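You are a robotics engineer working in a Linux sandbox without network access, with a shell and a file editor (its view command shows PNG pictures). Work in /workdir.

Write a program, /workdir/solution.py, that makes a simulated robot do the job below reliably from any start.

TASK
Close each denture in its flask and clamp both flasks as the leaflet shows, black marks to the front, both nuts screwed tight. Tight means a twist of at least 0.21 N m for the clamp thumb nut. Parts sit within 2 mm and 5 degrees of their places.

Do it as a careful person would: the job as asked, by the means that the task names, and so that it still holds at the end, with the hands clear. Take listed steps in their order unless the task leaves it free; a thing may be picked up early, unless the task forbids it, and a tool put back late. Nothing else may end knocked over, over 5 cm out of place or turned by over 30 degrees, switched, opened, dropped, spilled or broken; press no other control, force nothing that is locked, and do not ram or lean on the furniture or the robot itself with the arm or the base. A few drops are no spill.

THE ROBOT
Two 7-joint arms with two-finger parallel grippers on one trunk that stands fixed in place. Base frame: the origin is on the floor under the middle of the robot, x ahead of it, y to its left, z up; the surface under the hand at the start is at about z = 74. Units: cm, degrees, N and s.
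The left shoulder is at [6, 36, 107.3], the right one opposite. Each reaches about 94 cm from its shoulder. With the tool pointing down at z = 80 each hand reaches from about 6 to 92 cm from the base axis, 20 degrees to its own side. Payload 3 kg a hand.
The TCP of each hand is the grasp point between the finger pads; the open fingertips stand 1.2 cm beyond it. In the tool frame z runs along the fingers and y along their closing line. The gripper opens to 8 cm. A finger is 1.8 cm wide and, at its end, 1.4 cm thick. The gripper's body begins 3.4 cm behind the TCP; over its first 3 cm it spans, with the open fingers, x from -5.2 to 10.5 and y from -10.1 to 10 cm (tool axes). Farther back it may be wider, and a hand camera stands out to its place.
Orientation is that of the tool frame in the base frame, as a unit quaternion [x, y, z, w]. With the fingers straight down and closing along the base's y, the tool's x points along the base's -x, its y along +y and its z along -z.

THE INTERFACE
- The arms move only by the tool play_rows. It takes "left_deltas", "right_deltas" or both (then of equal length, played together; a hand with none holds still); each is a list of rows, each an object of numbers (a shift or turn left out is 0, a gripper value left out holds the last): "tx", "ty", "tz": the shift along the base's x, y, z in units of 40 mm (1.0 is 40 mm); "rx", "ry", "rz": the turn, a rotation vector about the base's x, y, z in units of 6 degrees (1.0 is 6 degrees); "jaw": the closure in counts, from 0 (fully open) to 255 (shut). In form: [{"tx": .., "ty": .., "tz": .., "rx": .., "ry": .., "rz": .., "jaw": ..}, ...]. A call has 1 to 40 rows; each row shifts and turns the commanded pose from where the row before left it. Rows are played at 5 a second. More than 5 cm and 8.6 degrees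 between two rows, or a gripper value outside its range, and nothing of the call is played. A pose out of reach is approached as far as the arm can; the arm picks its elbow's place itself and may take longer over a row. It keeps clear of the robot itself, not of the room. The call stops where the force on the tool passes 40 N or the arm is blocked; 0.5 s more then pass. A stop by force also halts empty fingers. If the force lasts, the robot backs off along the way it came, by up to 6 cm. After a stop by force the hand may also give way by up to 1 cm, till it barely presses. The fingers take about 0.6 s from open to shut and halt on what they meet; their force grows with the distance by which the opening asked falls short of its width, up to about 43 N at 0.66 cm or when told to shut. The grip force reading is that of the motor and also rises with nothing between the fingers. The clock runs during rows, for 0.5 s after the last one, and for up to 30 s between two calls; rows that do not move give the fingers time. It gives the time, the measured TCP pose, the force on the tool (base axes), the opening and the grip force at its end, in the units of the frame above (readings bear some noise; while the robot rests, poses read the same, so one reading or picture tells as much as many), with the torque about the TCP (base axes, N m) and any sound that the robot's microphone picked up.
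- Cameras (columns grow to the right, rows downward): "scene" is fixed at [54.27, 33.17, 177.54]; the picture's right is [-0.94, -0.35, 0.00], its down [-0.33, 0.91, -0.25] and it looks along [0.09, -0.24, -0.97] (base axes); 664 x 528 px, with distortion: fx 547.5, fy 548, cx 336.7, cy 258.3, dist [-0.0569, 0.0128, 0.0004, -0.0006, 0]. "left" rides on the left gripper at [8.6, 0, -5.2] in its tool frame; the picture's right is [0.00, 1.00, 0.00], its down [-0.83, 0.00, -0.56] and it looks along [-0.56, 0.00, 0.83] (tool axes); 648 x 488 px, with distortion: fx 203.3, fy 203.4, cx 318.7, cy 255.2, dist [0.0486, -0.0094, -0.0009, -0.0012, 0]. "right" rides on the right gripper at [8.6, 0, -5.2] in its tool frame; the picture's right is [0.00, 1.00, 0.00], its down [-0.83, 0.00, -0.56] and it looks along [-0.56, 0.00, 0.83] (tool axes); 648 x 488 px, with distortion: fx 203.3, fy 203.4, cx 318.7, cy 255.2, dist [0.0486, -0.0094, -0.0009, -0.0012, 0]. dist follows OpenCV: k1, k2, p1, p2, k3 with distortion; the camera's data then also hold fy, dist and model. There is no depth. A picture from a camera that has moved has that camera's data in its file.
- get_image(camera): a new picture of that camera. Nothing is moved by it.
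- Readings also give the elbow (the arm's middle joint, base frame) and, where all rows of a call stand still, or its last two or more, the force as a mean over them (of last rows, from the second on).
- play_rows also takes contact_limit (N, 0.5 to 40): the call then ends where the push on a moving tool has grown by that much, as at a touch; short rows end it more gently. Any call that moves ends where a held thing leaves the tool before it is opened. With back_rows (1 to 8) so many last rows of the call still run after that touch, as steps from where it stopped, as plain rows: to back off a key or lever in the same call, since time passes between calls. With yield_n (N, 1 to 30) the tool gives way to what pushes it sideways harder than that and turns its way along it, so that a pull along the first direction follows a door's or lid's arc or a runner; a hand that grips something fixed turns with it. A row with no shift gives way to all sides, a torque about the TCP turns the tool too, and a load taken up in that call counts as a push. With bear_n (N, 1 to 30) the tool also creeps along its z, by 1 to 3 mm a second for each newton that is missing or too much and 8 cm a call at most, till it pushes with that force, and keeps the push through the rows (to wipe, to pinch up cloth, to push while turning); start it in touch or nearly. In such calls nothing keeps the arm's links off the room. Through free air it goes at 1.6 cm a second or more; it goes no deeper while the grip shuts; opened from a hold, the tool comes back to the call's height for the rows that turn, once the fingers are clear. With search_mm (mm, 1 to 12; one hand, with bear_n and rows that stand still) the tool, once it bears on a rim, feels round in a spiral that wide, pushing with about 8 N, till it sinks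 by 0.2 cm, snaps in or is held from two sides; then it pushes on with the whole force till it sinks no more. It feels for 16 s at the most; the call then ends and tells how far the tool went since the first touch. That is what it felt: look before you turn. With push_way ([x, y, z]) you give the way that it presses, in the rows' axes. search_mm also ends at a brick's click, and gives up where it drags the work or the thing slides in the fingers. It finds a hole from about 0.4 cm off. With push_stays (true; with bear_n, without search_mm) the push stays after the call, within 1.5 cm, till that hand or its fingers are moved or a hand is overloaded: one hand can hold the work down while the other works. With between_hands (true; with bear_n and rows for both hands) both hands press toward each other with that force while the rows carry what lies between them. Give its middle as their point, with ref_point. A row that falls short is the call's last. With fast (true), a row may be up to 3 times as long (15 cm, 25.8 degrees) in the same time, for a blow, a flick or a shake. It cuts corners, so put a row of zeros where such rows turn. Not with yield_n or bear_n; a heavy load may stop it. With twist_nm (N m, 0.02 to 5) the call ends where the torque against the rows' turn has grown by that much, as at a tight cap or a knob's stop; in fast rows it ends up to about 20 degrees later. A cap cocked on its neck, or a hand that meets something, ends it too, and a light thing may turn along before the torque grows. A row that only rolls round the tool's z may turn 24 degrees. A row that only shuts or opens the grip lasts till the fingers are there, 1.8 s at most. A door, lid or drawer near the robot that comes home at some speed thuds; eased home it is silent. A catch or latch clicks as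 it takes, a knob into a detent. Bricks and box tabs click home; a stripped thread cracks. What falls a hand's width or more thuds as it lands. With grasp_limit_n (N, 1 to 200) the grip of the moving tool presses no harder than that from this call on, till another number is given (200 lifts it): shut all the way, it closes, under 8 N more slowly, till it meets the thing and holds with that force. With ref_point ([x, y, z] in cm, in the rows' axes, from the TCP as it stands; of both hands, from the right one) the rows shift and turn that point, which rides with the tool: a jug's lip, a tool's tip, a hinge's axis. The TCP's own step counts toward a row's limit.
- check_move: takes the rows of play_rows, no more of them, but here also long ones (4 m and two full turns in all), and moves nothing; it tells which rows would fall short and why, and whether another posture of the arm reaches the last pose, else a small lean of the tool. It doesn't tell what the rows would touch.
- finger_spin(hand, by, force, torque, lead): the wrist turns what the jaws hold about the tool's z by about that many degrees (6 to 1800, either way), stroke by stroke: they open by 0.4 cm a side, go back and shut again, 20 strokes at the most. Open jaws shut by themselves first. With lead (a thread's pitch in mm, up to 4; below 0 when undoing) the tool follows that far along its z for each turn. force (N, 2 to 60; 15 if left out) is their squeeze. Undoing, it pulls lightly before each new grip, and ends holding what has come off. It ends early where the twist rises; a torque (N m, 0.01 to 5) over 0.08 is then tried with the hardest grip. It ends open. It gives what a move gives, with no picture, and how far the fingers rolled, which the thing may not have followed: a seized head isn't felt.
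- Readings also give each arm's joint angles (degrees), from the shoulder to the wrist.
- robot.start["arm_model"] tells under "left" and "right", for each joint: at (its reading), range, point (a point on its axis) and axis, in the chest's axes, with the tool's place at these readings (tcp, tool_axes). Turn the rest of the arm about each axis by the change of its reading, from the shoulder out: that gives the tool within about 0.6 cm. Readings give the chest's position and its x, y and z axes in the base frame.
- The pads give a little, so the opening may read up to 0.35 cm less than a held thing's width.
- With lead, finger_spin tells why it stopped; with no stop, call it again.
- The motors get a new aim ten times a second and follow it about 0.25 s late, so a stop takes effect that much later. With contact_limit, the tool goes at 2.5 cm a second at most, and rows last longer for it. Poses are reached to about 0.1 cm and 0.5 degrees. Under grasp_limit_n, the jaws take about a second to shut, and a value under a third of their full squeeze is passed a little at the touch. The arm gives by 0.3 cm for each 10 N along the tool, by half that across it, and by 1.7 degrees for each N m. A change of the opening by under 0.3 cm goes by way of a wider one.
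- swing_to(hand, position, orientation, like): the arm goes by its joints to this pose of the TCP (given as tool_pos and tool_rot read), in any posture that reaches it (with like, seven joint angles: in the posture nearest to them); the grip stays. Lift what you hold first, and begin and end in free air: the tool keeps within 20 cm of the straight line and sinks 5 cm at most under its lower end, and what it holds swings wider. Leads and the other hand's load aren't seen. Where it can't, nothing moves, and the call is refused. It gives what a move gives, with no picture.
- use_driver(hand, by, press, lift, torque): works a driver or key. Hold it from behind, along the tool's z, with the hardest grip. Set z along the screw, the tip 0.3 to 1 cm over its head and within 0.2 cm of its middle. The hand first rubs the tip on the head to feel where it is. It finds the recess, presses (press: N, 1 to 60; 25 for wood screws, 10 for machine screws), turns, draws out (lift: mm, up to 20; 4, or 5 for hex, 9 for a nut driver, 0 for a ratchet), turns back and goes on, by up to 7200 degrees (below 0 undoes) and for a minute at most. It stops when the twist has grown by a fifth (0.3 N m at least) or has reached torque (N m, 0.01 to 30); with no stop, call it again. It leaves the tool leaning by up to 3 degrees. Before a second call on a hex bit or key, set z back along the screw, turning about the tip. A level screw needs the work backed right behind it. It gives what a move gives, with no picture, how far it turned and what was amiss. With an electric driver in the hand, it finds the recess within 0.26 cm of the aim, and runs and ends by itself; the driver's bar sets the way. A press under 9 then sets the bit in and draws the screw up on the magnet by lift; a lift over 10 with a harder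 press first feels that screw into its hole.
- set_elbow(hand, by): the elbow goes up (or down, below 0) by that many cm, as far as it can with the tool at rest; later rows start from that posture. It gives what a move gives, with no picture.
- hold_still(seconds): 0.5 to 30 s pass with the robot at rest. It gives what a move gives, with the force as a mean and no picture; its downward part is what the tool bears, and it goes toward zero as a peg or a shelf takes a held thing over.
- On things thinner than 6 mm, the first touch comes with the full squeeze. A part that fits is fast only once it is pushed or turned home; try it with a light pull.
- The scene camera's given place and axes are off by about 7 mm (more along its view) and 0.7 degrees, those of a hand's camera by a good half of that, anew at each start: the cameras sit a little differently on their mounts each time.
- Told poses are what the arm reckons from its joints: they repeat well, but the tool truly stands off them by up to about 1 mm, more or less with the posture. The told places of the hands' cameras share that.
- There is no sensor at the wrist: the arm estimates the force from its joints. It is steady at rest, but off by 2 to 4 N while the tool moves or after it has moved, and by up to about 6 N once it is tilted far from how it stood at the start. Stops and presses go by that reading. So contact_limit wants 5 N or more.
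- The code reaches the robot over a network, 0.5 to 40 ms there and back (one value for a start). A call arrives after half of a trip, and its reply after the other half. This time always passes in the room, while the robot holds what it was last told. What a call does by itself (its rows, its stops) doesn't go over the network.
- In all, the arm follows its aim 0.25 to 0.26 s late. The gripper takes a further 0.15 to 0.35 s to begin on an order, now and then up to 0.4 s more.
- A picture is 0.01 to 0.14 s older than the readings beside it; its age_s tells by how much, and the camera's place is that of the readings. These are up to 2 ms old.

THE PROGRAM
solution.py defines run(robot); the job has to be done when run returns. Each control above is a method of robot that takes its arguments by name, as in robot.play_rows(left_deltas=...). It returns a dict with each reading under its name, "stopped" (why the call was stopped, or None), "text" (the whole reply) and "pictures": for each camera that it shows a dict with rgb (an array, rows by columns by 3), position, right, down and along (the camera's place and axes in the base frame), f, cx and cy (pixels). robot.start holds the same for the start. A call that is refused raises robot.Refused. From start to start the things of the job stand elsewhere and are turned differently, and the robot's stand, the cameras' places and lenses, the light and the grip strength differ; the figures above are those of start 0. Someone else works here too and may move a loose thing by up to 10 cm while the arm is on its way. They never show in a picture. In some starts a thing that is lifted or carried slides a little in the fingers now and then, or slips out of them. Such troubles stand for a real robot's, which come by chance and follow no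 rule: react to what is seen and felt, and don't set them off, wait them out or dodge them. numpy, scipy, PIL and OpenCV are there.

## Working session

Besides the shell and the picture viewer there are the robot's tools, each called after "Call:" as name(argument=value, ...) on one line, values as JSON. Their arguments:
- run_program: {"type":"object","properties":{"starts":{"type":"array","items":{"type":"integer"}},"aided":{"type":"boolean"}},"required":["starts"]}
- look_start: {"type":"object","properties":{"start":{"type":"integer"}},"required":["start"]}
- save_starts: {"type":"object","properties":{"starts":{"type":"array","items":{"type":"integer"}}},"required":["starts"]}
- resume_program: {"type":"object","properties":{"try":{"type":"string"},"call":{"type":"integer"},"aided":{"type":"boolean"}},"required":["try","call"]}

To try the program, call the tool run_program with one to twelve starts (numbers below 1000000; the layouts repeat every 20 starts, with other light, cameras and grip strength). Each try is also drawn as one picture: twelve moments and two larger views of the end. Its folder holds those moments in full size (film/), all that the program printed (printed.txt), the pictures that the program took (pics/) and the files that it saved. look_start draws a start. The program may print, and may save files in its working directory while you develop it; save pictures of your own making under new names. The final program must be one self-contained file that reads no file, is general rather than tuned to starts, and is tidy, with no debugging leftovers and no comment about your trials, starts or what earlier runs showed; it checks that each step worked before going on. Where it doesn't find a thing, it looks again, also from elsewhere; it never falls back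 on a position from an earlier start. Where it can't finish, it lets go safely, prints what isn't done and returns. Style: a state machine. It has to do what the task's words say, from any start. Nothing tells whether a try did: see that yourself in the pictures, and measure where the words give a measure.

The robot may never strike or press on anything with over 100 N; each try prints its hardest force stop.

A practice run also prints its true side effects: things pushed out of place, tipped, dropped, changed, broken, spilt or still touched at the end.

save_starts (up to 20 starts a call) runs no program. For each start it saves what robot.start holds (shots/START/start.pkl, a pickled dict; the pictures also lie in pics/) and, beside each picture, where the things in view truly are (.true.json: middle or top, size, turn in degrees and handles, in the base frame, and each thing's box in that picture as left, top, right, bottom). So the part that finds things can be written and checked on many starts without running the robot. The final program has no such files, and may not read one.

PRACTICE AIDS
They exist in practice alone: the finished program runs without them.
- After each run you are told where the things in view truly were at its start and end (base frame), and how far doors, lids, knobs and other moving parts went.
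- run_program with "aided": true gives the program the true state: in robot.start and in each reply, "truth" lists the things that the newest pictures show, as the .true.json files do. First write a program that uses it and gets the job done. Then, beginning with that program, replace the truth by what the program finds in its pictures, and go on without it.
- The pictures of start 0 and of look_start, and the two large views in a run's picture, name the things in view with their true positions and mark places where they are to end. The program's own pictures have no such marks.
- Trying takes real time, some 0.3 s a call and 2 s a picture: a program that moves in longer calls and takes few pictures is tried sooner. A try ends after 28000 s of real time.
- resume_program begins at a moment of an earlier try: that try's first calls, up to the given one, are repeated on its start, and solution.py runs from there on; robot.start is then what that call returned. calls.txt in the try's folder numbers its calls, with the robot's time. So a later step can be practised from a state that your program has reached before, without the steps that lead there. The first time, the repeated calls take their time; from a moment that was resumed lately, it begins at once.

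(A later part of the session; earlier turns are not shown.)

```bash
cd /workdir && cat src/f_job.py
```

```text
# ----------------------------------------------------------------------------------- state machine

# Where a hand looks from in a survey: x, y out to its own side from the base, yaw and pitch.
STATIONS = ((62, 8, 0, 0), (62, 28, 0, 0), (79, 24, 0, 0), (64, 4, 0, -25),
            (64, 20, -90, 0), (72, 2, -90, 0), (75, 7, -180, 0))
MEETING = (62, 0, 103)    # where the hands pass a part between them
HOVER = 4.5 * UP
MOST_SETBACKS = 20
MOST_MOVES = 10     # of any one part


class Job:
    """The state machine: each state is a method that does one step, checks it and returns the next state."""

    def __init__(self, robot):
        self.robot = robot
        self.arms = [Arm(robot, hand) for hand in SIDE]
        self.scene = Scene()
        self.planner = Planner(self.scene, self.arms)
        self.plan = None
        self.waiting = []       # parts that a parked one must leave room for
        self.seat = None        # of the part being placed, in the base's frame
        self.tight = []         # nuts that were found tight since any last turned
        self.unsure = False     # whether things may have moved unseen
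        self.tries = Counter()

    def run(self):
        state = self.survey
        while state:
            try:
                state = state()
            except Exception as setback:    # whatever went wrong, the hands must still let go safely
                print(f"{type(setback).__name__}: {setback}")
                if state == self.finish:
                    break
                state = self.recover if self.may("setback", MOST_SETBACKS) else self.finish
        if self.scene.todo():
            print("Not done: not in the clamp are", ", ".join(part.name for part in self.scene.todo()))
        print("Both flasks are closed and clamped." if self.clamped() else "Not done: the nuts aren't both tight.")

    # Helpers of the states

    def may(self, step, most):
        self.tries[step] += 1
        return self.tries[step] <= most

    def clamped(self):
        """Whether both nuts got tight, and the first stayed so."""
        return len(self.tight) >= 3

    def other(self, arm):
        return self.arms[arm is self.arms[0]]

    def withdraw(self, arm):
        if not close_to(arm.tool, arm.rest, 1, 5):
            arm.move(*self.planner.way(arm, arm.rest))
        if arm.wound_up:
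            arm.unwind()

    def make_ready(self, arm):
        self.withdraw(self.other(arm))
        if arm.wound_up and not arm.held:
            self.withdraw(arm)

    def travel(self, arm, goal, opening=None):
        self.make_ready(arm)
        arm.move(*self.planner.way(arm, goal))
        if opening is not None:
            arm.open(opening)
        if not close_to(arm.tool, goal, 0.2, 1):
            arm.move(goal, contact_limit=3 * TOUCH_N)

    def look_from(self, arm, tool):
        self.travel(arm, tool, None if arm.held else 8.0)
        return arm.look()

    def measure_hold(self, arm, view):
        arm.hold = self.scene.measure_hold(arm.held, arm.tool, arm.hold, view)

    def measure_base(self, views, height):
        if not self.scene.measure_base(views, height):
            raise Setback("the clamp base isn't where it was")

    def let_go(self, arm):
        """Open a hand that had a load; if that is still in it, first lower it till it rests on something."""
        arm.held.pose, arm.held = None, None
        if arm.opening > 0.5:
            arm.lower(TABLE_Z, 0.3, 2 * TOUCH_N)
        arm.release()

    # States

    def survey(self):
        """Look over the board with both hands and find all that is loose; look from elsewhere if any is missing."""
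        scene, views, again = self.scene, [], self.tries["search"]
        aside = bool(again) * (3 * direction(120 * again) + 2 * UP)
        for arm, (x, y, yaw, pitch) in itertools.product(self.arms, STATIONS):
            middle = 0 if scene.base.pose is None else scene.base.pose[1, 3]
            station = pose(aside + (x, middle + arm.side * y, CLEAR_Z)) @ attitude(arm.side * yaw, pitch)
            views.append(self.look_from(arm, arm.reachable(station)))
            if scene.base.pose is None:
                scene.spot_base(views)
        missing = scene.find_parts(views) if scene.find_clamp(views) else [scene.base]
        if missing:
            print("Not found:", ", ".join(thing.name for thing in missing))
            needed = scene.base in missing or scene.todo()[0] in missing
            if self.may("search", 3 if needed else 1):
                return self.survey
            if needed:
                return self.finish
        self.tries["search"], self.unsure = 0, False
        return self.choose

    def choose(self):
        """Plan for the leaflet's next part; while the base is still light, first fetch those that it shuts in."""
        scene, planner, todo, loose = self.scene, self.planner, self.scene.todo(), self.scene.loose()
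        if self.unsure or todo[:1] != loose[:1]:
            return self.survey
        if not todo:
            return self.tighten
        if scene.seated(todo[0]):
            todo[0].placed = True
            return self.choose
        stranded = planner.stranded(loose if todo == scene.parts else loose[:1])
        self.waiting = stranded or loose[:1]
        planner.lane = [scene.base.pose, scene.home] if scene.aside.any() else []
        if stranded:
            plan = planner.first_fetch(stranded[0])
        elif scene.aside.any():
            plan = planner.first_slide(planner.slides([-scene.aside @ scene.base.pose[:3, 0]]))
        else:
            plan = planner.first_move(loose[0], set(loose), direct=False)
        if not plan:
            print(f"No way to get at the {self.waiting[0].name}")
            planner.refused.clear()
            return self.survey if self.may((self.waiting[0], "way"), 2) else self.finish
        self.plan = plan
        self.make_ready(plan.arm)
        if not plan.arm.can_move(*planner.way(plan.arm, plan.tool), plan.tool):
            planner.refused.append((plan, 0.12))
            return self.choose if self.may("plan", 200) else self.finish
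        return self.slide_base if plan.part is scene.base else self.approach

    def slide_base(self):
        """Push the base along the board with a fingertip: out of the way, or back to its place."""
        scene, arm = self.scene, self.plan.arm
        if not self.may(scene.base, MOST_MOVES):
            return self.finish
        home, stroke = scene.home, (self.plan.end - self.plan.tool)[:3, 3]
        self.hover()
        self.stroke()
        scene.move_base(shifted(scene.base.pose, (arm.tool - self.plan.tool)[:3, 3]))
        arm.move(shifted(arm.tool, 3 * UP), shifted(arm.tool, 10 * UP - 2 * unit(stroke)))
        there = scene.measure_base([arm.look()])
        scene.aside = (scene.base.pose - home)[:3, 3] * (abs(within(scene.base.pose, home[:3, 3])[0]) > 1.5)
        if not there:
            raise Setback("the clamp base isn't where it was pushed to")
        return self.choose

    def approach(self):
        """Look at the part from close by; plan anew if it isn't where it was."""
        plan, part, arm = self.plan, self.plan.part, self.plan.arm
        if not self.may(part, MOST_MOVES):
            return self.finish
        if plan.direct and part.shape.mark_z and part.front < 2 and self.may((part, "front"), 3):
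            return self.find_front
        self.hover()
        before, view = part.pose, arm.look()
        if not self.scene.refine(part, [view]):
            part.pose = None
            raise Setback(f"the {part.name} isn't where it was")
        if not part.shape.symmetry:
            part.pose = part.pose @ level(0, 0, 0, -offset(before, part.pose)[5])
        if not close_to(before, part.pose, 0.5, 5):
            return self.choose
        plan.tool = part.pose @ inverse(before) @ plan.tool
        return self.grasp if plan.end is None else self.pull

    def find_front(self):
        """Look at a long side of a flask part, to see whether it bears the black mark."""
        part, obstacles = self.plan.part, self.planner.obstacles(self.plan.part)
        turns = np.roll((90, 50, -90, 130, -50, -130), 1 - self.tries[part, "front"])
        for height, turn, arm in itertools.product((6, 10, 14), turns, (self.plan.arm, self.other(self.plan.arm))):
            tool = pose(part.middle + height * UP) @ attitude(heading(part.pose[:3, 0]) + turn)
            if arm.reaches(tool, 0.2) and not arm.hits(tool, 8.0, obstacles, 1.0):
                self.scene.orient(part, [self.look_from(arm, tool)])
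                break
        return self.choose

    def hover(self):
        """Bring the hand over the planned pose; should that fail, the plan and all like it stay refused."""
        self.planner.refused.append((self.plan, 2.0))
        self.travel(self.plan.arm, shifted(self.plan.tool, HOVER), self.plan.opening)
        self.planner.refused.pop()

    def reach_down(self):
        plan, arm = self.plan, self.plan.arm
        self.planner.refused.append((plan, 0.12))
        arm.trim(shifted(plan.tool, HOVER))
        if arm.lower(plan.tool[2, 3], 0.3):
            arm.lower(plan.tool[2, 3], 0.3, 2 * TOUCH_N)    # a light touch may be noise
        if not close_to(arm.tool, plan.tool, 0.3, 2):
            raise Setback(f"the fingers didn't get down to the {plan.part.name}")
        if plan.direct:
            self.planner.refused.pop()

    def stroke(self):
        """Move a fingertip along the planned line, and ease it off what it has moved."""
        arm, shift = self.plan.arm, (self.plan.end - self.plan.tool)[:3, 3]
        self.reach_down()
        arm.feel(shift, 0.3, STROKE_N)
        arm.feel(0.4 * UP - 0.8 * unit(shift), 0.3, STROKE_N)

    def find_again(self, arm, part):
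        if not self.scene.find(part, Overhead([arm.look()], part.middle[:2] - 16, part.middle[:2] + 16)):
            raise Setback(f"the {part.name} isn't to be seen where it was left")

    def pull(self):
        """Hook a fingertip behind the part and draw it nearer."""
        self.stroke()
        self.plan.arm.rise(6)
        self.find_again(self.plan.arm, self.plan.part)
        return self.choose

    def grasp(self):
        """Grip the part, lift it a little and see how it sits in the fingers."""
        part, arm = self.plan.part, self.plan.arm
        self.reach_down()
        arm.grip(part)
        arm.rise(2)
        self.measure_hold(arm, arm.look())
        if part.toppled and not part.shape.handle:
            return self.tip_over
        if part.toppled and tilt(DOWN @ arm.hold) < 17:
            return self.hand_over
        return self.place if self.plan.direct else self.park

    def tip_over(self):
        """Have a part that stood on its edge set down so far aslant that it comes to lie flat."""
        part, arm = self.plan.part, self.plan.arm
        middle = carry(arm.hold, UP * part.shape.height / 2)
        lean = attitude(0, -50 if tilt(DOWN @ arm.hold) < 17 else 22)
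        arm.hold = pose(middle) @ inverse(lean) @ pose(-np.hypot(*part.shape.half) * UP)
        part.shape = part.kind
        return self.park

    def hand_over(self):
        """Right a toppled part: hold it out to the other hand, which takes it from its proper top."""
        part, shape, giver, taker = self.plan.part, self.plan.part.shape, self.plan.arm, self.other(self.plan.arm)
        giving, taking = (attitude(-90 * arm.side, tilt(shape.righting) / 2) for arm in (giver, taker))
        if np.array_equal(shape.righting[:3, :3], CROSSWISE):
            giving, giver.hold = attitude(0, 0, -90 * giver.side), squared(giver.hold, shape)
        else:
            giver.hold = aligned(giver.hold, DOWN)
        offered = pose(MEETING) @ giving @ DOWN @ inverse(aligned(giver.hold, DOWN))
        self.measure_hold(giver, self.look_from(giver, offered))
        free_end = -np.sign(inverse(giver.hold)[0, 3]) if shape.symmetry == 180 else 1
        taking = shifted(taking, carry(part.pose, np.multiply(shape.handle, (free_end, 1, 1))))
        taker.open(2 * part.kind.half[1] + 2)
        taker.move(taking @ pose((0, 0, -22)))
        try:
            taker.trim(taking @ pose((0, 0, -3)))
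            if taker.feel(3 * taking[:3, 2], 0.3, 2 * TOUCH_N):
                raise Setback("the hands met")
            taker.grip(Thing(part.name, part.kind, pose=part.pose @ shape.righting))
            self.plan.arm, taker.held, part.shape = taker, part, part.kind
        finally:
            spare = self.other(self.plan.arm)
            spare.release()
            spare.move(spare.tool @ pose((0, 0, -10)))
        self.measure_hold(taker, self.look_from(taker, pose(MEETING) @ attitude(-90 * taker.side)))
        return self.park

    def park(self):
        """Set the held part down where it is in nobody's way and can be grasped for its seat."""
        part, arm = self.plan.part, self.plan.arm
        where = self.planner.parking(arm, [other for other in self.waiting if other is not part])
        if where is None:
            self.let_go(arm)
            return self.survey
        tool = where @ inverse(arm.hold)
        self.planner.bad_spots.append(where[:3, 3])
        self.travel(arm, shifted(tool, 1.5 * UP))
        self.planner.bad_spots.clear()
        arm.lower(tool[2, 3] - 1)
        arm.release()
        part.pose = where
        arm.rise(4)
        views = [arm.look()]
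        if self.scene.refine(part, views) and tilt(part.pose) < 5 and self.scene.recognise(part, views):
            self.scene.orient(part, views)
        else:
            self.find_again(arm, part)
        return self.choose

    def place(self):
        """Line the part up with the clamp by a picture of both, and lower it till it touches."""
        part, arm, base = self.plan.part, self.plan.arm, self.scene.base
        placing = self.planner.placing(arm, part, arm.hold, self.planner.obstacles(part))
        if not placing:
            return self.park
        _, seat, goal = placing
        view = self.look_from(arm, self.planner.entry(part, seat, goal @ inverse(arm.hold))[0])
        self.seat, goal = inverse(base.pose) @ seat, inverse(base.pose) @ goal
        self.measure_hold(arm, view)
        if part.shape is DENTURE and not close_to(arm.hold, arm.meant, 0.35, 6):
            return self.park    # one picture doesn't tell well enough which way a denture has slid
        self.measure_base([view], part.pose[2, 3] - BOARD_Z)
        tool = (base.pose if part.shape in ON_POSTS else self.scene.measure_stack(view)) @ goal @ inverse(arm.hold)
        front, over = self.planner.entry(part, seat, tool)
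        if not close_to(front, arm.tool, 0.4, 3) and self.may((part, "line up"), 5):
            return self.place
        arm.move(front)
        if arm.feel(over[:3, 3] - front[:3, 3], 0.5):
            raise Setback("the hand met something on its way into the clamp")
        arm.trim(over)
        if arm.sink(tool, rolled=tilt(goal) > 1):
            return self.start_nut if part.shape is NUT else self.release
        arm.rise(over[2, 3] - arm.tool[2, 3])
        arm.move(front)
        self.tries[part, "seat"] += 1
        if self.tries[part, "seat"] % 3:
            return self.place
        part.front, self.unsure = 0.0, True
        return self.park

    def release(self):
        """Let go of the seated part."""
        self.plan.arm.release()
        return self.check

    def start_nut(self):
        """Give the nut its first turn on the post."""
        self.plan.arm.spin(360)
        self.seat = shifted(self.seat, -THREAD_PITCH * UP)
        return self.check

    def check(self):
        """Draw the hand out of the clamp and see that the part sits in its place."""
        scene, part, arm = self.scene, self.plan.part, self.plan.arm
        part.pose, part.placed, scene.latest = scene.base.pose @ self.seat, True, part
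        arm.rise(part.shape.height + 1.2)
        views = [arm.look()]
        if part.shape.symmetry:
            arm.move(shifted(arm.tool, -6 * scene.base.pose[:3, 1]))
            views.append(arm.look())
        scene.measure_base(views, self.seat[2, 3])
        if not scene.sits(part, views):
            raise Setback(f"the {part.name} doesn't seem to sit in its place")
        return self.choose

    def tighten(self):
        """Screw the nuts down in turn, so that the bar stays level, till both are on their springs and turn no more."""
        scene, nut = self.scene, self.scene.parts[-1 - self.tries["spin"] % 2]
        if not self.may("spin", 30):
            return self.finish
        arm = min(self.arms, key=lambda arm: arm.stretch(pose(nut.middle) @ DOWN))
        grip = pose(1.5 * UP) @ attitude(heading(nut.middle - arm.shoulder) - 45 * arm.side + 60)
        self.travel(arm, shifted(grip, nut.pose[:3, 3] + 3 * UP), 4.6)
        view = arm.look()
        self.measure_base([view], POST_TOP)
        scene.measure_nut(nut, view)
        arm.trim(shifted(grip, nut.pose[:3, 3] + 2 * UP))
        arm.lower(nut.pose[2, 3] + 1.5, 0.3)
        before = arm.tool[2, 3]
        tight = arm.spin(600)
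        nut.pose = shifted(nut.pose, (arm.tool[2, 3] - before) * UP)
        if tight and nut.pose[2, 3] > BOARD_Z + scene.seat_height(nut) + 0.35:
            arm.spin(-180)    # it has jammed on the thread
            tight = False
        self.tight = self.tight + [nut] if tight else []
        arm.rise(3)
        return self.finish if self.clamped() else self.tighten

    def recover(self):
        """Set down whatever is still held, then look at everything anew."""
        self.unsure = True
        for arm in self.arms:
            arm.call(PAUSE)
            if arm.held and not arm.holds():
                self.let_go(arm)
        return self.park if any(arm.held for arm in self.arms) else self.survey

    def finish(self):
        """Let go of everything and take the hands away."""
        for arm in self.arms:
            if arm.held:
                self.let_go(arm)
            self.withdraw(arm)


def run(robot):
    Job(robot).run()
```

```bash
cd /workdir && cat src/d_plan.py
```

```text
# ---------------------------------------------------------------------------------------- planning

DOWN = pose(turn=(0, 180, 0))
UPPER_ARM, FOREARM, WRIST_REACH = 32.7, 39.3, 71.75
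WRIST_BACK, WRIST_ASIDE = 20.0, 8.8
FINGER_BOXES = [((-0.9, 0.0, -1.0), (0.9, 1.4, 1.2)), ((-1.1, 0.2, -3.4), (1.1, 2.7, -1.0))]
HAND_BOXES = [((-2.4, -10.3, -6.0), (2.4, 10.3, -3.4)), ((-3.0, -10.3, -16.0), (3.0, 10.3, -6.0)),  # body
              ((-5.3, -1.8, -8.5), (-3.0, 1.8, -4.3)),                                              # plug
              ((6.8, -1.3, -7.1), (10.6, 1.3, -3.4)), ((3.0, -0.4, -10.0), (8.6, 0.4, -7.4))]       # camera, stalk
CLUTTER_Z = 77.6    # the tray and the shirts beyond the board's ends
CARRY_Z = 81.0      # a held part passes over the others
CLEAR_Z = 96.0      # the fingertips pass over the posts
STALK_ROLL = 7.0    # takes the camera's stalk past a post


def attitude(yaw=0.0, pitch=0.0, roll=0.0):
    """A tool pose at the origin; pitch lowers the camera, roll lifts a finger."""
    return pose(turn=Rotation.from_euler("ZXY", [yaw, roll, -pitch], degrees=True).as_matrix()) @ DOWN


def tip_drop(pitch):
    """How far the lowest edge of a fingertip lies under the TCP."""
    return 1.2 * np.cos(np.radians(pitch)) + 0.9 * abs(np.sin(np.radians(pitch)))


# Tool poses about a fingertip edge that pulls along +x, each with its opening and its lean over the part.
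HOOKS = [
    # the broad side of the shut fingers, with the camera behind or ahead
    *((attitude(0, -lean) @ pose((0.9, 0, -1.2)), 0.0, lean) for lean in (0, 15, 25, 32, 38, 44, 50)),
    *((attitude(180, lean) @ pose((-0.9, 0, -1.2)), 0.0, lean) for lean in (0, 15)),
    # their narrow side
    *((pose((0, aside * side, tip_drop(pitch))) @ attitude(90 * side, pitch) @ pose((0, 1.4 * side, 0)), 0.0, 0)
      for pitch, aside in ((0, 0), (17, 0), (-30, 0), (-45, 0), (23, -0.7)) for side in (1, -1)),
    # one finger of the open hand
    *((attitude(90 * side, 0, lean * side) @ pose((0, -4 * side, -1.2)), 8.0, lean)
      for lean in (0, 4, 8, 12) for side in (1, -1)),
    *((attitude(0, -41) @ pose((0.9, 2.7 * side, -1.2)), 4.0, 41) for side in (1, -1))]
# Tool poses and openings for one finger that pushes the base's end, with the hand leaning back from the post.
PUSHERS = [(attitude(0, 11) @ pose((0.9, 2.7 * side, -1.2)), 4.0) for side in (1, -1)]


def hand_boxes(opening):
    finger = np.add(FINGER_BOXES, (0, opening / 2, 0))
    return np.concatenate([finger, finger * [1, -1, 1], HAND_BOXES])


def box_distances(points, boxes):
    """Distance of each point from the nearest of some boxes."""
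    outside = np.abs(points[:, None] - boxes.mean(axis=1)) - np.abs(boxes[:, 1] - boxes[:, 0]) / 2
    return np.sqrt(np.sum(np.maximum(outside, 0) ** 2, axis=2).min(axis=1))


class Obstacles:
    """Things as a cloud of balls. Hands come from above, so what overhangs counts down to the ground."""

    def __init__(self, things):
        self.things, clouds = list(things), []
        for thing in self.things:
            balls = np.c_[carry(thing.pose, thing.shape.balls[:, :3]), thing.shape.balls[:, 3]]
            drops = np.arange(3, thing.middle[2] - BOARD_Z, 3) if thing.shape in ON_POSTS else ()
            clouds.append(np.vstack([balls, *(balls[::2] - (0, 0, drop, 0) for drop in drops)]))
        self.points, self.radii = np.vstack(clouds)[:, :3], np.vstack(clouds)[:, 3]
        self.owners = np.repeat(np.arange(len(clouds)), [len(cloud) for cloud in clouds])

    def nearer(self, distances, margin):
        return {self.things[i] for i in np.unique(self.owners[distances - self.radii < margin])}

    def near_part(self, shape, where, margin):
        return self.nearer(box_distances(within(where, self.points), np.array(shape.boxes)), margin)


class ArmModel:
    """Reach and bulk of one arm."""

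    def __init__(self, hand, start):
        self.side = SIDE[hand]
        self.shoulder = np.add(start["chest position"], start["arm_model"][hand]["point"][0])

    def wrist(self, tools, rounds=0):
        """The wrist's place and the way from it to the tool's axis: for a straight arm, refined for a bent one."""
        axis, tip = tools[..., :3, 2], tools[..., :3, 3]
        aside = across(tip - self.shoulder, axis)
        for _ in range(rounds):
            aside = unit(aside + across(self.forearm(tip - WRIST_BACK * axis - WRIST_ASIDE * aside), axis))
        return tip - WRIST_BACK * axis - WRIST_ASIDE * aside, aside

    def forearm(self, wrist, bow=12):
        """The forearm's way at the wrist (or, without its bow, from the elbow, which stays up and a bit out)."""
        length = np.clip(np.linalg.norm(wrist - self.shoulder, axis=-1, keepdims=True), 20, WRIST_REACH)
        way = unit(wrist - self.shoulder)
        up = across(UP + 0.23 * self.side * np.cross(UP, way), way)
        dip = np.arccos((length ** 2 + FOREARM ** 2 - UPPER_ARM ** 2) / (2 * length * FOREARM)) + np.radians(bow)
        return np.cos(dip) * way - np.sin(dip) * up

    def bend(self, tools):
        """The sine of the tool's angle under the forearm; below 0 the wrist would have to flip over."""
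        return np.sum(tools[..., :3, 2] * across(-UP, self.forearm(self.wrist(tools)[0])), axis=-1)

    def twist(self, tools):
        """The last joint's angle from the middle of its range."""
        x, y, _ = np.einsum("...i,...ij->j...", self.wrist(tools)[1], tools[..., :3, :3])
        return wrapped(heading((-x, -y)) + 45 * self.side)

    def stretch(self, tools):
        return np.linalg.norm(self.wrist(tools)[0] - self.shoulder, axis=-1)

    def reaches(self, tools, spare=0.0):
        return ((self.stretch(tools) < WRIST_REACH - spare) & (np.abs(self.twist(tools)) < 156 - 10 * spare)
                & (self.bend(tools) > spare / 5 - 0.05))

    def strain(self, tools):
        """A cost for coming near the ends of reach, twist and bend."""
        stretch, twist = self.stretch(tools), np.abs(self.twist(tools))
        excesses = (stretch - 69, 6 * (stretch - 71.2), (twist - 135) / 5, twist / 200, 20 * (0.25 - self.bend(tools)))
        return np.maximum(excesses, 0).sum(axis=0)

    def reachable(self, tool):
        """A pose, drawn toward the shoulder if the arm is too short for it."""
        inward = unit((self.shoulder - tool[:3, 3]) * [1, 1, 0])
        return shifted(tool, 1.2 * max(self.stretch(tool) - WRIST_REACH, 0) * inward)

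    def route(self, start, goal, step=3.5, turn=7.0):
        """Poses from one to another, turning the way round that the last joint allows."""
        ends = []
        for tool in (start, goal):
            lean = unit(np.cross(-UP, tool[:3, 2])) * (180 - tilt(tool))
            yaw = heading(-(pose(turn=-lean) @ tool)[:3, 0])
            middle = heading(tool[:3, 3] - self.shoulder) - 45 * self.side + self.twist(tool)
            ends.append(np.r_[tool[:3, 3], lean, wrapped(yaw, middle)])
        change = ends[1] - ends[0]
        count = int(max(np.linalg.norm(change[:3]) / step, np.linalg.norm(change[3:]) / turn)) + 1
        return [pose(state[:3], state[3:6]) @ attitude(state[6]) for state in np.linspace(*ends, count + 1)]

    def limb_distances(self, tool, points):
        """Distance of each point from wrist and forearm, taken as rods."""
        wrist, aside = self.wrist(tool, 3)
        back, inner = -self.forearm(wrist, 0), self.side * np.cross(tool[:3, 2], aside)
        rods = [(carry(tool, (0, 0, -14.5)), carry(tool, (0, 0, -23)), 4.5), (carry(tool, (0, 0, -20)), wrist, 5.0),
                (wrist, wrist + 8 * inner, 6.0), (wrist + 8.5 * inner, wrist + 20 * back + 4 * inner, 5.0),
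                (wrist + 18 * back, wrist + FOREARM * back, 6.0)]
        distances = np.inf
        for a, b, radius in rods:
            share = np.clip((points - a) @ (b - a) / np.sum((b - a) ** 2), 0, 1)
            distances = np.minimum(distances, np.linalg.norm(points - a - share[:, None] * (b - a), axis=1) - radius)
        return distances

    def hits(self, tool, opening, obstacles, margin):
        """The things that hand or arm would come too near, at a pose or on the last of the way down to it."""
        points, boxes = within(tool, obstacles.points), hand_boxes(opening)
        distances = self.limb_distances(tool, obstacles.points)
        near = np.flatnonzero(np.all(np.abs(points - (2.6, 0, -7.4)) < (11, 13.3, 11.6), axis=1))
        near = near[box_distances(points[near], boxes) < margin + 2]
        for rise in np.arange(0, 3, 0.5):
            distances[near] = np.minimum(distances[near], box_distances(points[near] - rise * tool[2, :3], boxes))
        return obstacles.nearer(distances, margin)

    def crowding(self, tool, obstacles):
        """A cost for leaving the arm little room, since it picks its elbow's place itself."""
        return 10 * max(2.5 - np.min(self.limb_distances(tool, obstacles.points) - obstacles.radii), 0)


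@dataclass
class Plan:
    """A way to move a thing: a grasp, or a stroke of a fingertip that ends at a second tool pose."""
    cost: float
    part: Thing
    arm: ArmModel
    tool: np.ndarray
    opening: float
    end: np.ndarray = None
    blockers: set = frozenset()
    trail: list = ()          # the poses through which a stroke takes the thing
    direct: bool = False      # the same grasp can take the part to its seat

    def among(self, refusals):
        return any(plan.arm is self.arm and np.all(np.abs(plan.tool - self.tool) < (0.12, 0.12, 0.12, distance))
                   for plan, distance in refusals)


def grips_on(shape):
    """Tool poses in a part's frame, each with its cost and opening."""
    width = 2 * shape.half[1]
    if shape.symmetry:
        turns, rolls = (0, 180), (0, 4, -4) + ((9, -9) if shape.height > 1.5 else ())
        shifts = [shape.grip_x] + [side * x for x in (1.6, 2.8, 4.4) if x < shape.half[0] - 1.5 for side in (1, -1)]
        asides = (0, (7.2 - width) / 2, (width - 7.2) / 2)
    else:
        turns, rolls, shifts, asides = range(0, 360, 10), (0,), (0, -0.45, -0.9), (0,)
    for turn, pitch, roll in itertools.product(turns, (0, 12, 23, -12, -22, -30, -38, -45), rolls):
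        rise = shape.half[1] * np.tan(np.radians(abs(roll)))
        tip_z = min(shape.tip_z, max(shape.height - 0.9 - 2 * rise, 0.1))
        height = tip_z + tip_drop(pitch) + rise * (1 + 2.2 / shape.half[1])
        for shift, aside in itertools.product(shifts, asides):
            sunk = 0
            if not shape.symmetry:
                if shift < -0.5 and -35 < pitch < 20:
                    continue
                sunk, shift = min(-shift / 2, shape.tip_z - 0.15), -shift if pitch > 20 else shift
            grip = level(0, 0, height - sunk, turn) @ pose((-shift, aside, 0)) @ attitude(0, pitch, roll)
            off_centre = abs(shift - shifts[0]) / shape.half[0] + bool(aside)
            cost = abs(pitch) / 5 + 2 * abs(roll) / shape.height + 6 * off_centre
            yield cost, grip, 8.0 if aside else min(width + 1.6, 8.0)
            if not aside:
                yield cost + 2, grip, width + 0.7
            if sunk:
                yield cost + 3, shifted(grip, (sunk + 0.1) * UP), width + 1.2
            if not aside and not roll and not pitch and shape is shape.upright:
                for bite in (0.55, 0.12):
                    yield cost + 6 / bite, shifted(grip, (shape.height - bite + 1.2 - height) * UP), width + 1.2


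class Planner:
    """Finds grasps, pulls, parking places, placing poses and ways that the arms can take without collision."""

    def __init__(self, scene, arms):
        self.scene, self.arms = scene, arms
        self.grips = {shape: [np.array(column) for column in zip(*grips_on(shape))]
                      for shape in {part.shape for part in scene.parts}.union(TOPPLED)}
        self.refused = []    # plans not to be made again, each with the distance within which others count as the same
        self.bad_spots = []  # parking places that the held part couldn't be brought to
        self.lane = []       # poses between which the base is to slide

    def obstacles(self, part):
        return Obstacles(self.scene.known(part) + self.scene.pegs())

    def clamp_at(self, shift):
        return [Thing(thing.name, thing.shape, pose=shifted(thing.pose, shift)) for thing in self.scene.clamp()]

    def obstacles_at_turn(self, part):
        """All things but a part, once the base is in its place and the parts before that one are on it."""
        scene = self.scene
        earlier = scene.parts[:scene.parts.index(part)]
        clamp = self.clamp_at(-scene.aside)
        clamp += [Thing(thing.name, thing.kind, pose=seat)
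                  for thing in earlier if not thing.placed for seat in scene.seats(thing)]
        return Obstacles(clamp + [thing for thing in scene.loose() if thing not in (*earlier, part)] + scene.pegs())

    def clears_ground(self, tool, opening):
        boxes = hand_boxes(opening)
        own = (boxes[:, :1] + corners((0, 0, 0), (1, 1, 1)) * np.diff(boxes, axis=1)).reshape(-1, 3)
        points = carry(tool, own)
        beyond = np.abs(within(self.scene.board.pose, points)[:, 0]) > BOARD.half[0] + 3
        ground = np.where(beyond, CLUTTER_Z, self.scene.ground(points, 0.3))
        return np.all(points[:, 2] > ground + np.where(own[:, 2] > -2, 0.03, 0.4))

    def way(self, arm, goal):
        """Poses over the hand and over a goal, at the lowest level at which hand and load can cross."""
        obstacles = None if self.scene.board.pose is None else self.obstacles(arm.held)
        for z in np.arange(CARRY_Z if obstacles else CLEAR_Z, CLEAR_Z + 5, 1.5):
            ends = [arm.reachable(raised(tool, max(z, tool[2, 3]))) for tool in (arm.tool, goal)]
            if not obstacles or not any(arm.hits(tool, arm.opening, obstacles, 1.0)
                                        or arm.held and obstacles.near_part(arm.held.shape, tool @ arm.hold, 1.0)
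                                        for tool in arm.route(*ends, step=1.5, turn=5)):
                break
        return ends

    def entry(self, part, seat, tool):
        """For a tool pose at a seat, the poses on the way in: in front of the clamp, then over the seat."""
        height = within(self.scene.base.pose, seat[:3, 3])[2]
        over = shifted(tool, UP * (POST_TOP + 0.7 - height if part.shape in ON_POSTS else 1.9))
        return shifted(over, -(2 * part.shape.half[1] + 1.5) * self.scene.base.pose[:3, 1]), over

    def placing(self, arm, part, hold, obstacles, spare=0.0):
        """The best way to bring a part, held in some way, to a seat: (cost, seat, pose at which it is let go)."""
        shape = part.shape
        if shape is NUT and tilt(DOWN @ hold) > 5:
            return None
        rolls = (0, 4, STALK_ROLL) if shape.mark_z or shape is DENTURE else (0,)
        turns = (0,) if shape.symmetry else range(0, 360, 30)
        leans = [pose(shape.half[1] * np.sin(np.radians(roll)) * UP, (roll, 0, turn))
                 for roll in rolls for turn in turns]
        seats, goals = map(np.array, zip(*[(seat, seat @ lean) for seat in self.scene.seats(part) for lean in leans]))
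        tools = goals @ inverse(hold)
        costs = np.resize(rolls, len(tools)) + arm.strain(tools) + arm.stretch(tools) / 20
        stack = {thing for thing in obstacles.things if thing.shape is shape and not shape.symmetry
                 or thing.shape.mark_z and np.linalg.norm((thing.pose - self.scene.home)[:2, 3]) < 1}
        for i in sorted(np.flatnonzero(arm.reaches(tools, spare)), key=costs.__getitem__):
            front, over = self.entry(part, seats[i], tools[i])
            if not any(arm.hits(tool, 2 * shape.half[1] + 1.2, obstacles, 0.05 + spare / 2) - stack
                       for tool in (tools[i], *np.linspace(over, front, 6))):
                return costs[i], seats[i], goals[i]
        return None

    def grasp(self, part, where, obstacles, movable=(), direct=None, spare=0.0):
        """The best grasp on a part at a pose; direct asks for (True) or prefers (False) one that can also place it."""
        oddities, grips, openings = self.grips[part.shape]
        overhang = (part.shape.height - part.shape.tip_z) * where[:3, 2] * [1, 1, 0]
        tools, options = shifted(where, overhang / 2) @ grips, []
        for arm in self.arms:
            costs = oddities + arm.strain(tools) + 20 * (direct is False) * (oddities > 2)
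            usable = arm.reaches(tools, spare) & ((oddities <= 2) | (not direct))
            options += [(Plan(costs[i], part, arm, tools[i], openings[i]), oddities[i]) for i in np.flatnonzero(usable)]
        best, later = None, None if direct is None else self.obstacles_at_turn(part)
        for plan, oddity in sorted(options, key=lambda option: option[0].cost):
            if best and plan.cost >= best.cost:
                break
            if plan.among(self.refused) or not self.clears_ground(plan.tool, plan.opening):
                continue
            plan.blockers = plan.arm.hits(plan.tool, plan.opening, obstacles, 0.3 + spare)
            if not plan.blockers <= set(movable):
                continue
            plan.cost += 100 * len(plan.blockers) + plan.arm.crowding(plan.tool, obstacles)
            if direct is not None and oddity <= 2 and not part.toppled:
                placing = self.placing(plan.arm, part, inverse(plan.tool) @ where, later, 0.2)
                plan.cost += placing[0] if placing else 20
                plan.direct = bool(placing)
            if (plan.direct or not direct) and (best is None or plan.cost < best.cost):
                best = plan
        return best

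    def pull(self, part, catches, obstacles, movable):
        """The best way to hook a fingertip behind a part and draw it to where it can be grasped."""
        options, touching = [], obstacles.near_part(part.shape, part.pose, 0.3)
        for (catch, gap, way), length in itertools.product(catches, (3, 5, 8)):
            trail = self.trail(part, catch, direction(way), length)
            swept, *passed = (obstacles.near_part(part.shape, where, 0.1) for where in trail[::-2])
            swept -= {thing for thing in touching if unit(part.middle - thing.middle) @ direction(way) > 0.6}
            swept |= set().union(*passed) - touching
            if not swept <= set(movable):
                continue
            hook = part.pose @ level(*catch, way - heading(part.pose[:3, 0]))
            if tilt(hook) > 10:
                hook = level(*hook[:3, 3], way)
            draw = (length + 0.3) * direction(way) + (carry(trail[-1], catch)[2] - hook[2, 3]) * UP
            for arm, (turned, opening, lean) in itertools.product(self.arms, HOOKS):
                back = gap + max(part.shape.height - catch[2], 0.5) * np.tan(np.radians(lean))
                tool = hook @ pose((-back, 0, 0)) @ turned
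                if arm.reaches(tool) and arm.reaches(shifted(tool, draw)):
                    cost = 40 + length + tilt(DOWN @ tool) / 5 + arm.strain(tool)
                    options.append(Plan(cost, part, arm, tool, opening, shifted(tool, draw), swept, trail))
        best, outcomes = None, {}
        for plan in sorted(options, key=lambda option: option.cost + 100 * len(option.blockers)):
            if best and plan.cost + 100 * len(plan.blockers) >= best.cost:
                break
            tools = np.linspace(plan.tool, plan.end, 4)
            if plan.among(self.refused) or not all(self.clears_ground(tool, plan.opening) for tool in tools):
                continue
            plan.blockers = plan.blockers.union(*(plan.arm.hits(tool, plan.opening, obstacles, 0.3) for tool in tools))
            if not plan.blockers <= set(movable):
                continue
            if id(plan.trail) not in outcomes:
                outcomes[id(plan.trail)] = self.grasp(part, plan.trail[-1], obstacles, movable, spare=0.5)
            outcome = outcomes[id(plan.trail)]
            if outcome:
                plan.cost += outcome.cost + 100 * len(plan.blockers - outcome.blockers)
                plan.cost += max(plan.arm.crowding(tool, obstacles) for tool in tools)
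                if best is None or plan.cost < best.cost:
                    best = plan
        return best

    @staticmethod
    def catches(part):
        """Points by which to pull a long part (a pin, the far wall), each with the finger's gap and a heading."""
        shape = part.shape
        for x, way in itertools.product((-PIN_X, PIN_X), range(105, 256, 15)) if shape.mark_z else ():
            yield np.array([x, 0, shape.height + 0.12]), PIN_R + 0.3, way
        for end, side in itertools.product((-1, 1), (-1, 1)) if shape.half[0] > 3 else ():
            if side * part.pose[0, 1] > 0.3:
                yield np.r_[(shape.half - (1.5, 0)) * (end, side), 0.3], 0.4, heading(-side * part.pose[:3, 1])

    @staticmethod
    def shoves(part):
        """The same for moving any part straight in any direction, by its foot or by its top."""
        shape = part.shape
        for way, z in itertools.product(range(0, 360, 15), (0.15, min(shape.height - 0.5, 1))):
            yield z * UP, np.max(-shape.outline[:, :3] @ (direction(way) @ part.pose[:3, :3])) + 0.4, way

    def trail(self, part, catch, way, length):
        """The poses through which a part swings when a point near its end is drawn along a way."""
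        point, yaw, poses = carry(part.pose, catch), heading(part.pose[:3, 0]), []
        for _ in range(length):
            pivot = point - 1.65 * catch[0] * direction(yaw)
            point = point + way
            yaw = heading(catch[0] * (point - pivot)) if catch[0] else yaw
            poses.append(self.scene.rests(part.shape, level(*point, yaw) @ pose(-catch))[-1][0])
        return poses

    def free_spots(self, arm, waiting, margin):
        """Poses on the board at which the held part can be set down: near ones with room round them first."""
        shape, board, now = arm.held.shape, self.scene.board.pose, self.obstacles(arm.held)
        limit = BOARD.half - (max(shape.half[0] - 1, 2.2), 2.2)
        spots = carry(board, grid(-limit, limit + 0.1, BOARD.height, 1.6).reshape(-1, 3))
        room = np.linalg.norm(spots[:, None, :2] - now.points[:, :2], axis=2).min(axis=1) - shape.half[1]
        spots, room = spots[room > margin], room[room > margin]
        costs = np.linalg.norm(spots - arm.tool[:3, 3], axis=1) / 5 - np.minimum(room, 5)
        costs += sum(2 * np.maximum(16 - np.linalg.norm(other.middle - spots, axis=1), 0) for other in waiting)
        costs += sum(4 * np.maximum(6 - np.linalg.norm(spot - spots, axis=1), 0) for spot in self.bad_spots)
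        places = np.tile([level(0, 0, 0, yaw) for yaw in range(0, 360, 30)], (len(spots), 1, 1))
        places[:, :3, 3] = np.repeat(spots, 12, axis=0)
        tools = places @ inverse(arm.hold)
        costs = np.repeat(costs, 12) + arm.strain(tools) + np.abs(arm.twist(tools) - arm.twist(arm.tool)) / 60
        for i in sorted(np.flatnonzero(arm.reaches(tools, 0.5)), key=costs.__getitem__):
            blocked = (self.in_lane(shape, places[i], self.lane, 4) or now.near_part(shape, places[i], margin)
                       or arm.hits(tools[i], 2 * shape.half[1] + 1.2, now, 0.5))
            if not blocked and self.clears_ground(shifted(tools[i], UP), 8.0):
                yield places[i]

    def parking(self, arm, waiting):
        """Where to set the held part down: away from waiting parts and, if possible, ready to go to its seat."""
        part, later, fallbacks, tried = arm.held, self.obstacles_at_turn(arm.held), [], set()
        for where in itertools.chain(self.free_spots(arm, waiting, 1.2), self.free_spots(arm, waiting, 0.6)):
            key = (where if part.shape.symmetry else where[:, 3]).tobytes()
            if key not in tried:
                tried.add(key)
                if self.grasp(part, where, later, direct=True, spare=0.5):
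                    return where
                if len(fallbacks) < 30:
                    plan = self.grasp(part, where, later, self.scene.loose(), spare=0.3)
                    fallbacks.append((plan.cost if plan else np.inf, where))
        return min(fallbacks, key=lambda fallback: fallback[0], default=(0, None))[1]

    @staticmethod
    def in_lane(shape, where, lane, run_up):
        """Whether a part lies where the base slides between some poses, or within a run-up of that."""
        if not lane:
            return False
        along, aside, _ = within(lane[0], carry(where, shape.outline[:, :3])).T
        stops = [within(lane[0], stop[:3, 3])[0] for stop in lane]
        beyond = np.maximum(min(stops) - along, along - max(stops)) - BASE.half[0]
        return np.any((beyond < run_up) & (np.abs(aside) < BASE.half[1] + 0.2 * run_up))

    def slides(self, lengths):
        """Plans to push the base along itself by one of some lengths, the best first."""
        base, plans = self.scene.base, []
        clamp, around = Obstacles(self.scene.clamp()), Obstacles(self.scene.loose() + self.scene.pegs())
        for length, arm, (pusher, opening) in itertools.product(lengths, self.arms, PUSHERS):
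            ahead = base.pose @ level(0, 0, 0, 180 * (length < 0))
            tool, touch, end = (ahead @ pose((x - BASE.half[0], 0, 1)) @ pusher for x in (-0.5, 0, abs(length) + 0.9))
            if arm.reaches(tool) and arm.reaches(end) and not arm.hits(shifted(touch, UP), opening, clamp, 0.2):
                lane = [base.pose, base.pose @ pose((length, 0, 0))]
                blockers = {thing for thing in around.things if self.in_lane(thing.shape, thing.pose, lane, 1.5)}
                blockers |= arm.hits(tool, opening, around, 0.3)
                cost = 15 * len(clamp.things) + abs(length) + arm.strain(end) + 8 * len(blockers)
                plans.append(Plan(cost, base, arm, tool, opening, end, blockers, lane))
        return sorted((plan for plan in plans if not plan.among(self.refused)), key=lambda plan: plan.cost)

    def stranded(self, parts):
        """Those of some parts that can't be grasped where they lie once the clamp is being filled."""
        loose = self.scene.loose()
        return [part for part in parts if not self.grasp(part, part.pose, self.obstacles_at_turn(part), loose)]

    def taking(self, part, obstacles, movable, direct=None):
        return (self.grasp(part, part.pose, obstacles, movable, direct)
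                or self.pull(part, self.catches(part), obstacles, movable)
                or self.pull(part, self.shoves(part), obstacles, movable))

    def first_move(self, part, movable, direct=None):
        """The plan to begin with to get at a part: its own, or that for a part in its way."""
        movable, obstacles = movable - {part}, self.obstacles(part)
        for burden in sorted(self.scene.burdens(part) & movable, key=self.scene.parts.index):
            if first := self.first_move(burden, movable):
                return first
        while (plan := self.taking(part, obstacles, movable, direct)) and plan.blockers:
            blocker = min(plan.blockers, key=self.scene.parts.index)
            if first := self.first_move(blocker, movable):
                return first
            movable = movable - {blocker}
        return plan

    def first_slide(self, slides):
        """The plan to begin with to slide the base in one of some ways: the push, or that for a part in its lane."""
        scene, loose = self.scene, self.scene.loose()
        for slide in slides:
            moves = [self.first_move(part, set(loose)) for part in loose if part in slide.blockers]
            if slide.blockers <= set(loose) and all(moves):
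                self.lane = [scene.base.pose, scene.home, slide.trail[-1]]
                return moves[0] if moves else slide
        return None

    def first_fetch(self, part):
        """The plan to begin with to get at a stranded part, with the base slid aside if that is easier."""
        scene, loose = self.scene, set(self.scene.loose()) - {part}
        along, others = scene.base.pose[:3, 0], [*loose, *scene.pegs()]
        unhindered, here = (self.taking(part, Obstacles(others + clamp), loose) for clamp in ([], scene.clamp()))
        least, worthwhile = here.cost if here else np.inf, []
        for slide in self.slides(np.arange(-21, 22, 3) - scene.aside @ along) if unhindered else ():
            if part in slide.blockers or slide.cost + unhindered.cost >= least:
                continue
            shift = (slide.trail[-1] - scene.base.pose)[:3, 3]
            slid = self.clamp_at(shift - 0.8 * along) + self.clamp_at(shift + 0.8 * along)
            plan = self.taking(part, Obstacles(others + slid), loose)
            if plan and slide.cost + plan.cost < least:
                least, worthwhile = slide.cost + plan.cost, [slide] + worthwhile
        return self.first_slide(worthwhile) or self.first_move(part, loose)
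```

```bash
cd /workdir && cat dev.py; cat tmp/sv.py; ls runs/048_start74 runs/048_start74/film
```

```text
"""offline helpers"""
import glob, pickle, time, sys
for f in sorted(glob.glob('/workdir/src/[a-y]_*.py')): exec(compile(open(f).read(),f,'exec'))
np.set_printoptions(precision=2,suppress=True,linewidth=200)
def mkview(p,cams,h=None):
    h=h or p['hand']; r=p['read']
    return View(p,cams[h],pose(r[h+'_tool_pos'],Rotation.from_quat(r[h+'_tool_rot']).as_matrix()),r[h+'_width'])
def draw(items,out='tmp/a.png',cols=4,S=280,scene=()):
    ims=[]
    for t,v in items:
        m=Match(t,v,scene,2.5)
        if not m.usable: continue
        uv=v.project(carry(t.pose,m.points)); c=(uv.min(0)+uv.max(0))/2; h=(uv.max(0)-uv.min(0)).max()/2+10; k=S/2/h
        A=np.array([[-k,0,S/2+k*c[0]],[0,-k,S/2+k*c[1]]]); im=cv2.warpAffine(v.picture['rgb'][:,:,::-1].copy(),A,(S,S),flags=cv2.INTER_CUBIC)
        for p,w,e in zip(uv,m.weights,m.misses): cv2.circle(im,tuple(np.round(A@[*p,1]).astype(int)),1,(0,255,0) if w>.5 and abs(e)<1 else (255,0,255),-1)
        ims.append(im)
    while len(ims)%cols: ims.append(ims[0]*0)
    cv2.imwrite(out,np.vstack([np.hstack(ims[i:i+cols]) for i in range(0,len(ims),cols)]))
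def rd(d): return {str(k):round(float(v),2) for k,v in sorted(d.items())}

class Replay:
    """a finished try: rec, snapshots, and a Job restored at a snapshot"""
    def __init__(s,d):
        s.d=glob.glob('/workdir/runs/'+d)[0]; s.rec,s.snaps=pickle.load(open(s.d+'/rec.pkl','rb'))
        s.start=pickle.load(open('/workdir/shots/0/start.pkl','rb')); s.Refused=KeyError
    def picture(s,n):
        name,k,o=s.rec[n-1]; c=k['camera']; p=dict(o['pictures'][c]); p['rgb']=cv2.imread(sorted(glob.glob(f'{s.d}/pics/*_{c}.png'),key=lambda f:int(f.split('/')[-1].split('_')[0]))[-1-sum(r[0]=='get_image' and r[1]['camera']==c for r in s.rec[n:])])[:,:,::-1].copy(); p['truth']=o.get('truth'); return p
    def job(s,n,name=None):
        k,name,st=[x for x in s.snaps if x[0]==n and (name is None or x[1].startswith(name))][0]
        j=Job(s); sc=j.scene; th=lambda i:None if i is None else sc.base if i<0 else sc.parts[i]
        for t,v in zip((sc.board,sc.base,*sc.parts),st['things']): t.pose,t.placed,t.front=v
        for a,(cp,g,h,hold,r) in zip(j.arms,st['arms']): a.camera.pose,a.camera.grey,a.held,a.hold,a.reading=cp,g,th(h),hold,r
        if st['plan']: i,a,t,o,e,d=st['plan']; j.plan=Plan(0,th(i),j.arms[a],t,o,e,direct=d)
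        for i in st.get('toppled',()): sc.parts[i].shape=TOPPLED[st['toppled'][i]] if isinstance(st['toppled'],dict) else [t for t in TOPPLED if t.upright is sc.parts[i].shape][0]
        j.seat=st['seat']; sc.aside=st.get('aside',sc.aside)
        if name.startswith('look'):
            j.arm=a=[a for a in j.arms if a.hand==name[5:]][0]; j.view=View(s.picture(n),a.camera,a.tool,a.opening)
        return j
    def looks(s):
        out=[]; state=None
        for n,name,st in s.snaps:
            if name.startswith('look'): out.append((n,state))
            else: state=name
        return out
    def show(s,a,b):
        for i in range(a,min(b,len(s.rec))+1):
            n,k,o=s.rec[i-1]
            if n in('get_image','check_move') or isinstance(o,str): print(i,n); continue
            h=k.get('hand') or [x for x in k if 'deltas' in x][0][:-7]
            e=(Rotation.from_quat(o[h+'_tool_rot'])*Rotation.from_quat([0,1,0,0]).inv()).as_euler('ZXY',degrees=True).round(1)
            print(i,h[0],len(k.get(h+'_deltas',[])),o['time_s'],o[h+'_tool_pos'],e,o[h+'_contact_force'],o[h+'_moment'],o[h+'_width'],'STOP'*bool(o['stopped']))

def after(R,n):
    """the Job state at the first snapshot after look n"""
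    i=[i for i,x in enumerate(R.snaps) if x[0]==n and x[1].startswith('look')][0]
    k,name,_=R.snaps[i+1]; return R.job(k,name)
def frames(items,out='tmp/a.png',cols=3,box=(150,100,490,400),k=1.5,gain=1):
    """items: (view,[things],label) -> fixed crops, upright"""
    ims=[]
    for v,ts,label in items:
        x0,y0,x1,y1=box; A=np.array([[-k,0,k*x1],[0,-k,k*y1]],float); im=cv2.warpAffine(np.clip(v.picture['rgb'][:,:,::-1]*float(gain),0,255).astype(np.uint8),A,(int(k*(x1-x0)),int(k*(y1-y0))),flags=cv2.INTER_CUBIC)
        for t in ts:
            m=Match(t,v,(),2.5)
            if m.usable:
                for p,w,e in zip(v.project(carry(t.pose,m.points)),m.weights,m.misses): cv2.circle(im,tuple(np.round(A@[*p,1]).astype(int)),1,(0,255,0) if w>.5 and abs(e)<1 else (255,0,255),-1)
        cv2.putText(im,str(label),(4,16),0,.55,(0,255,255),1); ims.append(im)
    while len(ims)%cols: ims.append(ims[0]*0)
    cv2.imwrite(out,np.vstack([np.hstack(ims[i:i+cols]) for i in range(0,len(ims),cols)]))
def calls(R,a,b,w=110):
    for i in range(a,min(b,len(R.rec))+1):
        n,k,o=R.rec[i-1]
        if isinstance(o,str) or n in('get_image','check_move'): print(i,n,o if isinstance(o,str) else o['text'][:w] if n=='check_move' else ''); continue
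        h=k.get('hand') or [x for x in k if 'deltas' in x][0][:-7]
        e=(Rotation.from_quat(o[h+'_tool_rot'])*Rotation.from_quat([0,1,0,0]).inv()).as_euler('ZXY',degrees=True).round().astype(int)
        print(i,h[0],len(k.get(h+'_deltas',())),np.round(o[h+'_tool_pos'],1),e,'F',np.round(o[h+'_contact_force']).astype(int),'q',np.round(o[h+'_joint angles']).astype(int),*[l[:w] for l in o['text'].split('\n') if not l.startswith(('time_s','left','right','chest','stops so'))])
from tmp.held import *
def survey(R,end):
    ns=[n for n,s in R.looks() if s=='survey' and n<=end][-14:]; j=R.job(ns[-1],'look'); vs=[]
    for n in ns:
        k=R.job(n,'look'); k.view.camera=[a for a in j.arms if a.hand==k.arm.hand][0].camera; vs.append(k.view)
    return j,vs
if __name__=='__main__':
  for run,end in (('033_start13',652),('033_start25',640)):
    R=Replay(run); j,vs=survey(R,end); sc=j.scene; print(sc.find_parts(vs))
    for p in sc.todo():
        print(run,p.name,p.toppled and TOPPLED.index(p.shape),p.middle,tilt(p.pose),heading(p.pose[:3,0]),rd(support(p,vs,sc.known(p))),brassiness(p,vs,sc.known(p)))
        pl=j.planner.first_move(p,set(sc.loose()),False); print(pl and (pl.cost,pl.arm.hand,pl.end is None,tilt(DOWN@pl.tool)))
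  out={}
  for j in cases(['032_*','033_*'],('approach','park')):
    p=j.plan.part
    if p.shape is NUT and j.scene.refine(p,[j.view]):
        out.setdefault(j.state,[]).append(brassiness(p,[j.view],j.scene.known(p)))
        if j.state=='park':
            m=p.middle; ok=j.scene.find(p,Overhead([j.view],m[:2]-16,m[:2]+16)); print(j.tag,ok,p.toppled,ok and p.middle-m)
  for d in sorted(glob.glob('runs/03[23]_*')):
    R=Replay(d[5:]); j,vs=survey(R,46); k=[x for x in R.snaps if x[1]=='choose'][0]; J=R.job(k[0],'choose')
    for a,b in zip(j.arms,J.arms): a.camera.pose=b.camera.pose
    out.setdefault('survey',[]).extend(brassiness(p,vs,J.scene.known(p)) for p in J.scene.loose() if p.shape is NUT)
  for k in out: print(k,np.sort(out[k]))
runs/048_start74:
calls.txt
film
film.png
log.txt
pics
printed.txt
rec.pkl
solution.py

runs/048_start74/film:
00_0s.png
01_42s.png
02_104s.png
03_147s.png
04_229s.png
05_363s.png
06_504s.png
07_693s.png
08_955s.png
09_1119s.png
10_1312s.png
11_1511s.png
```

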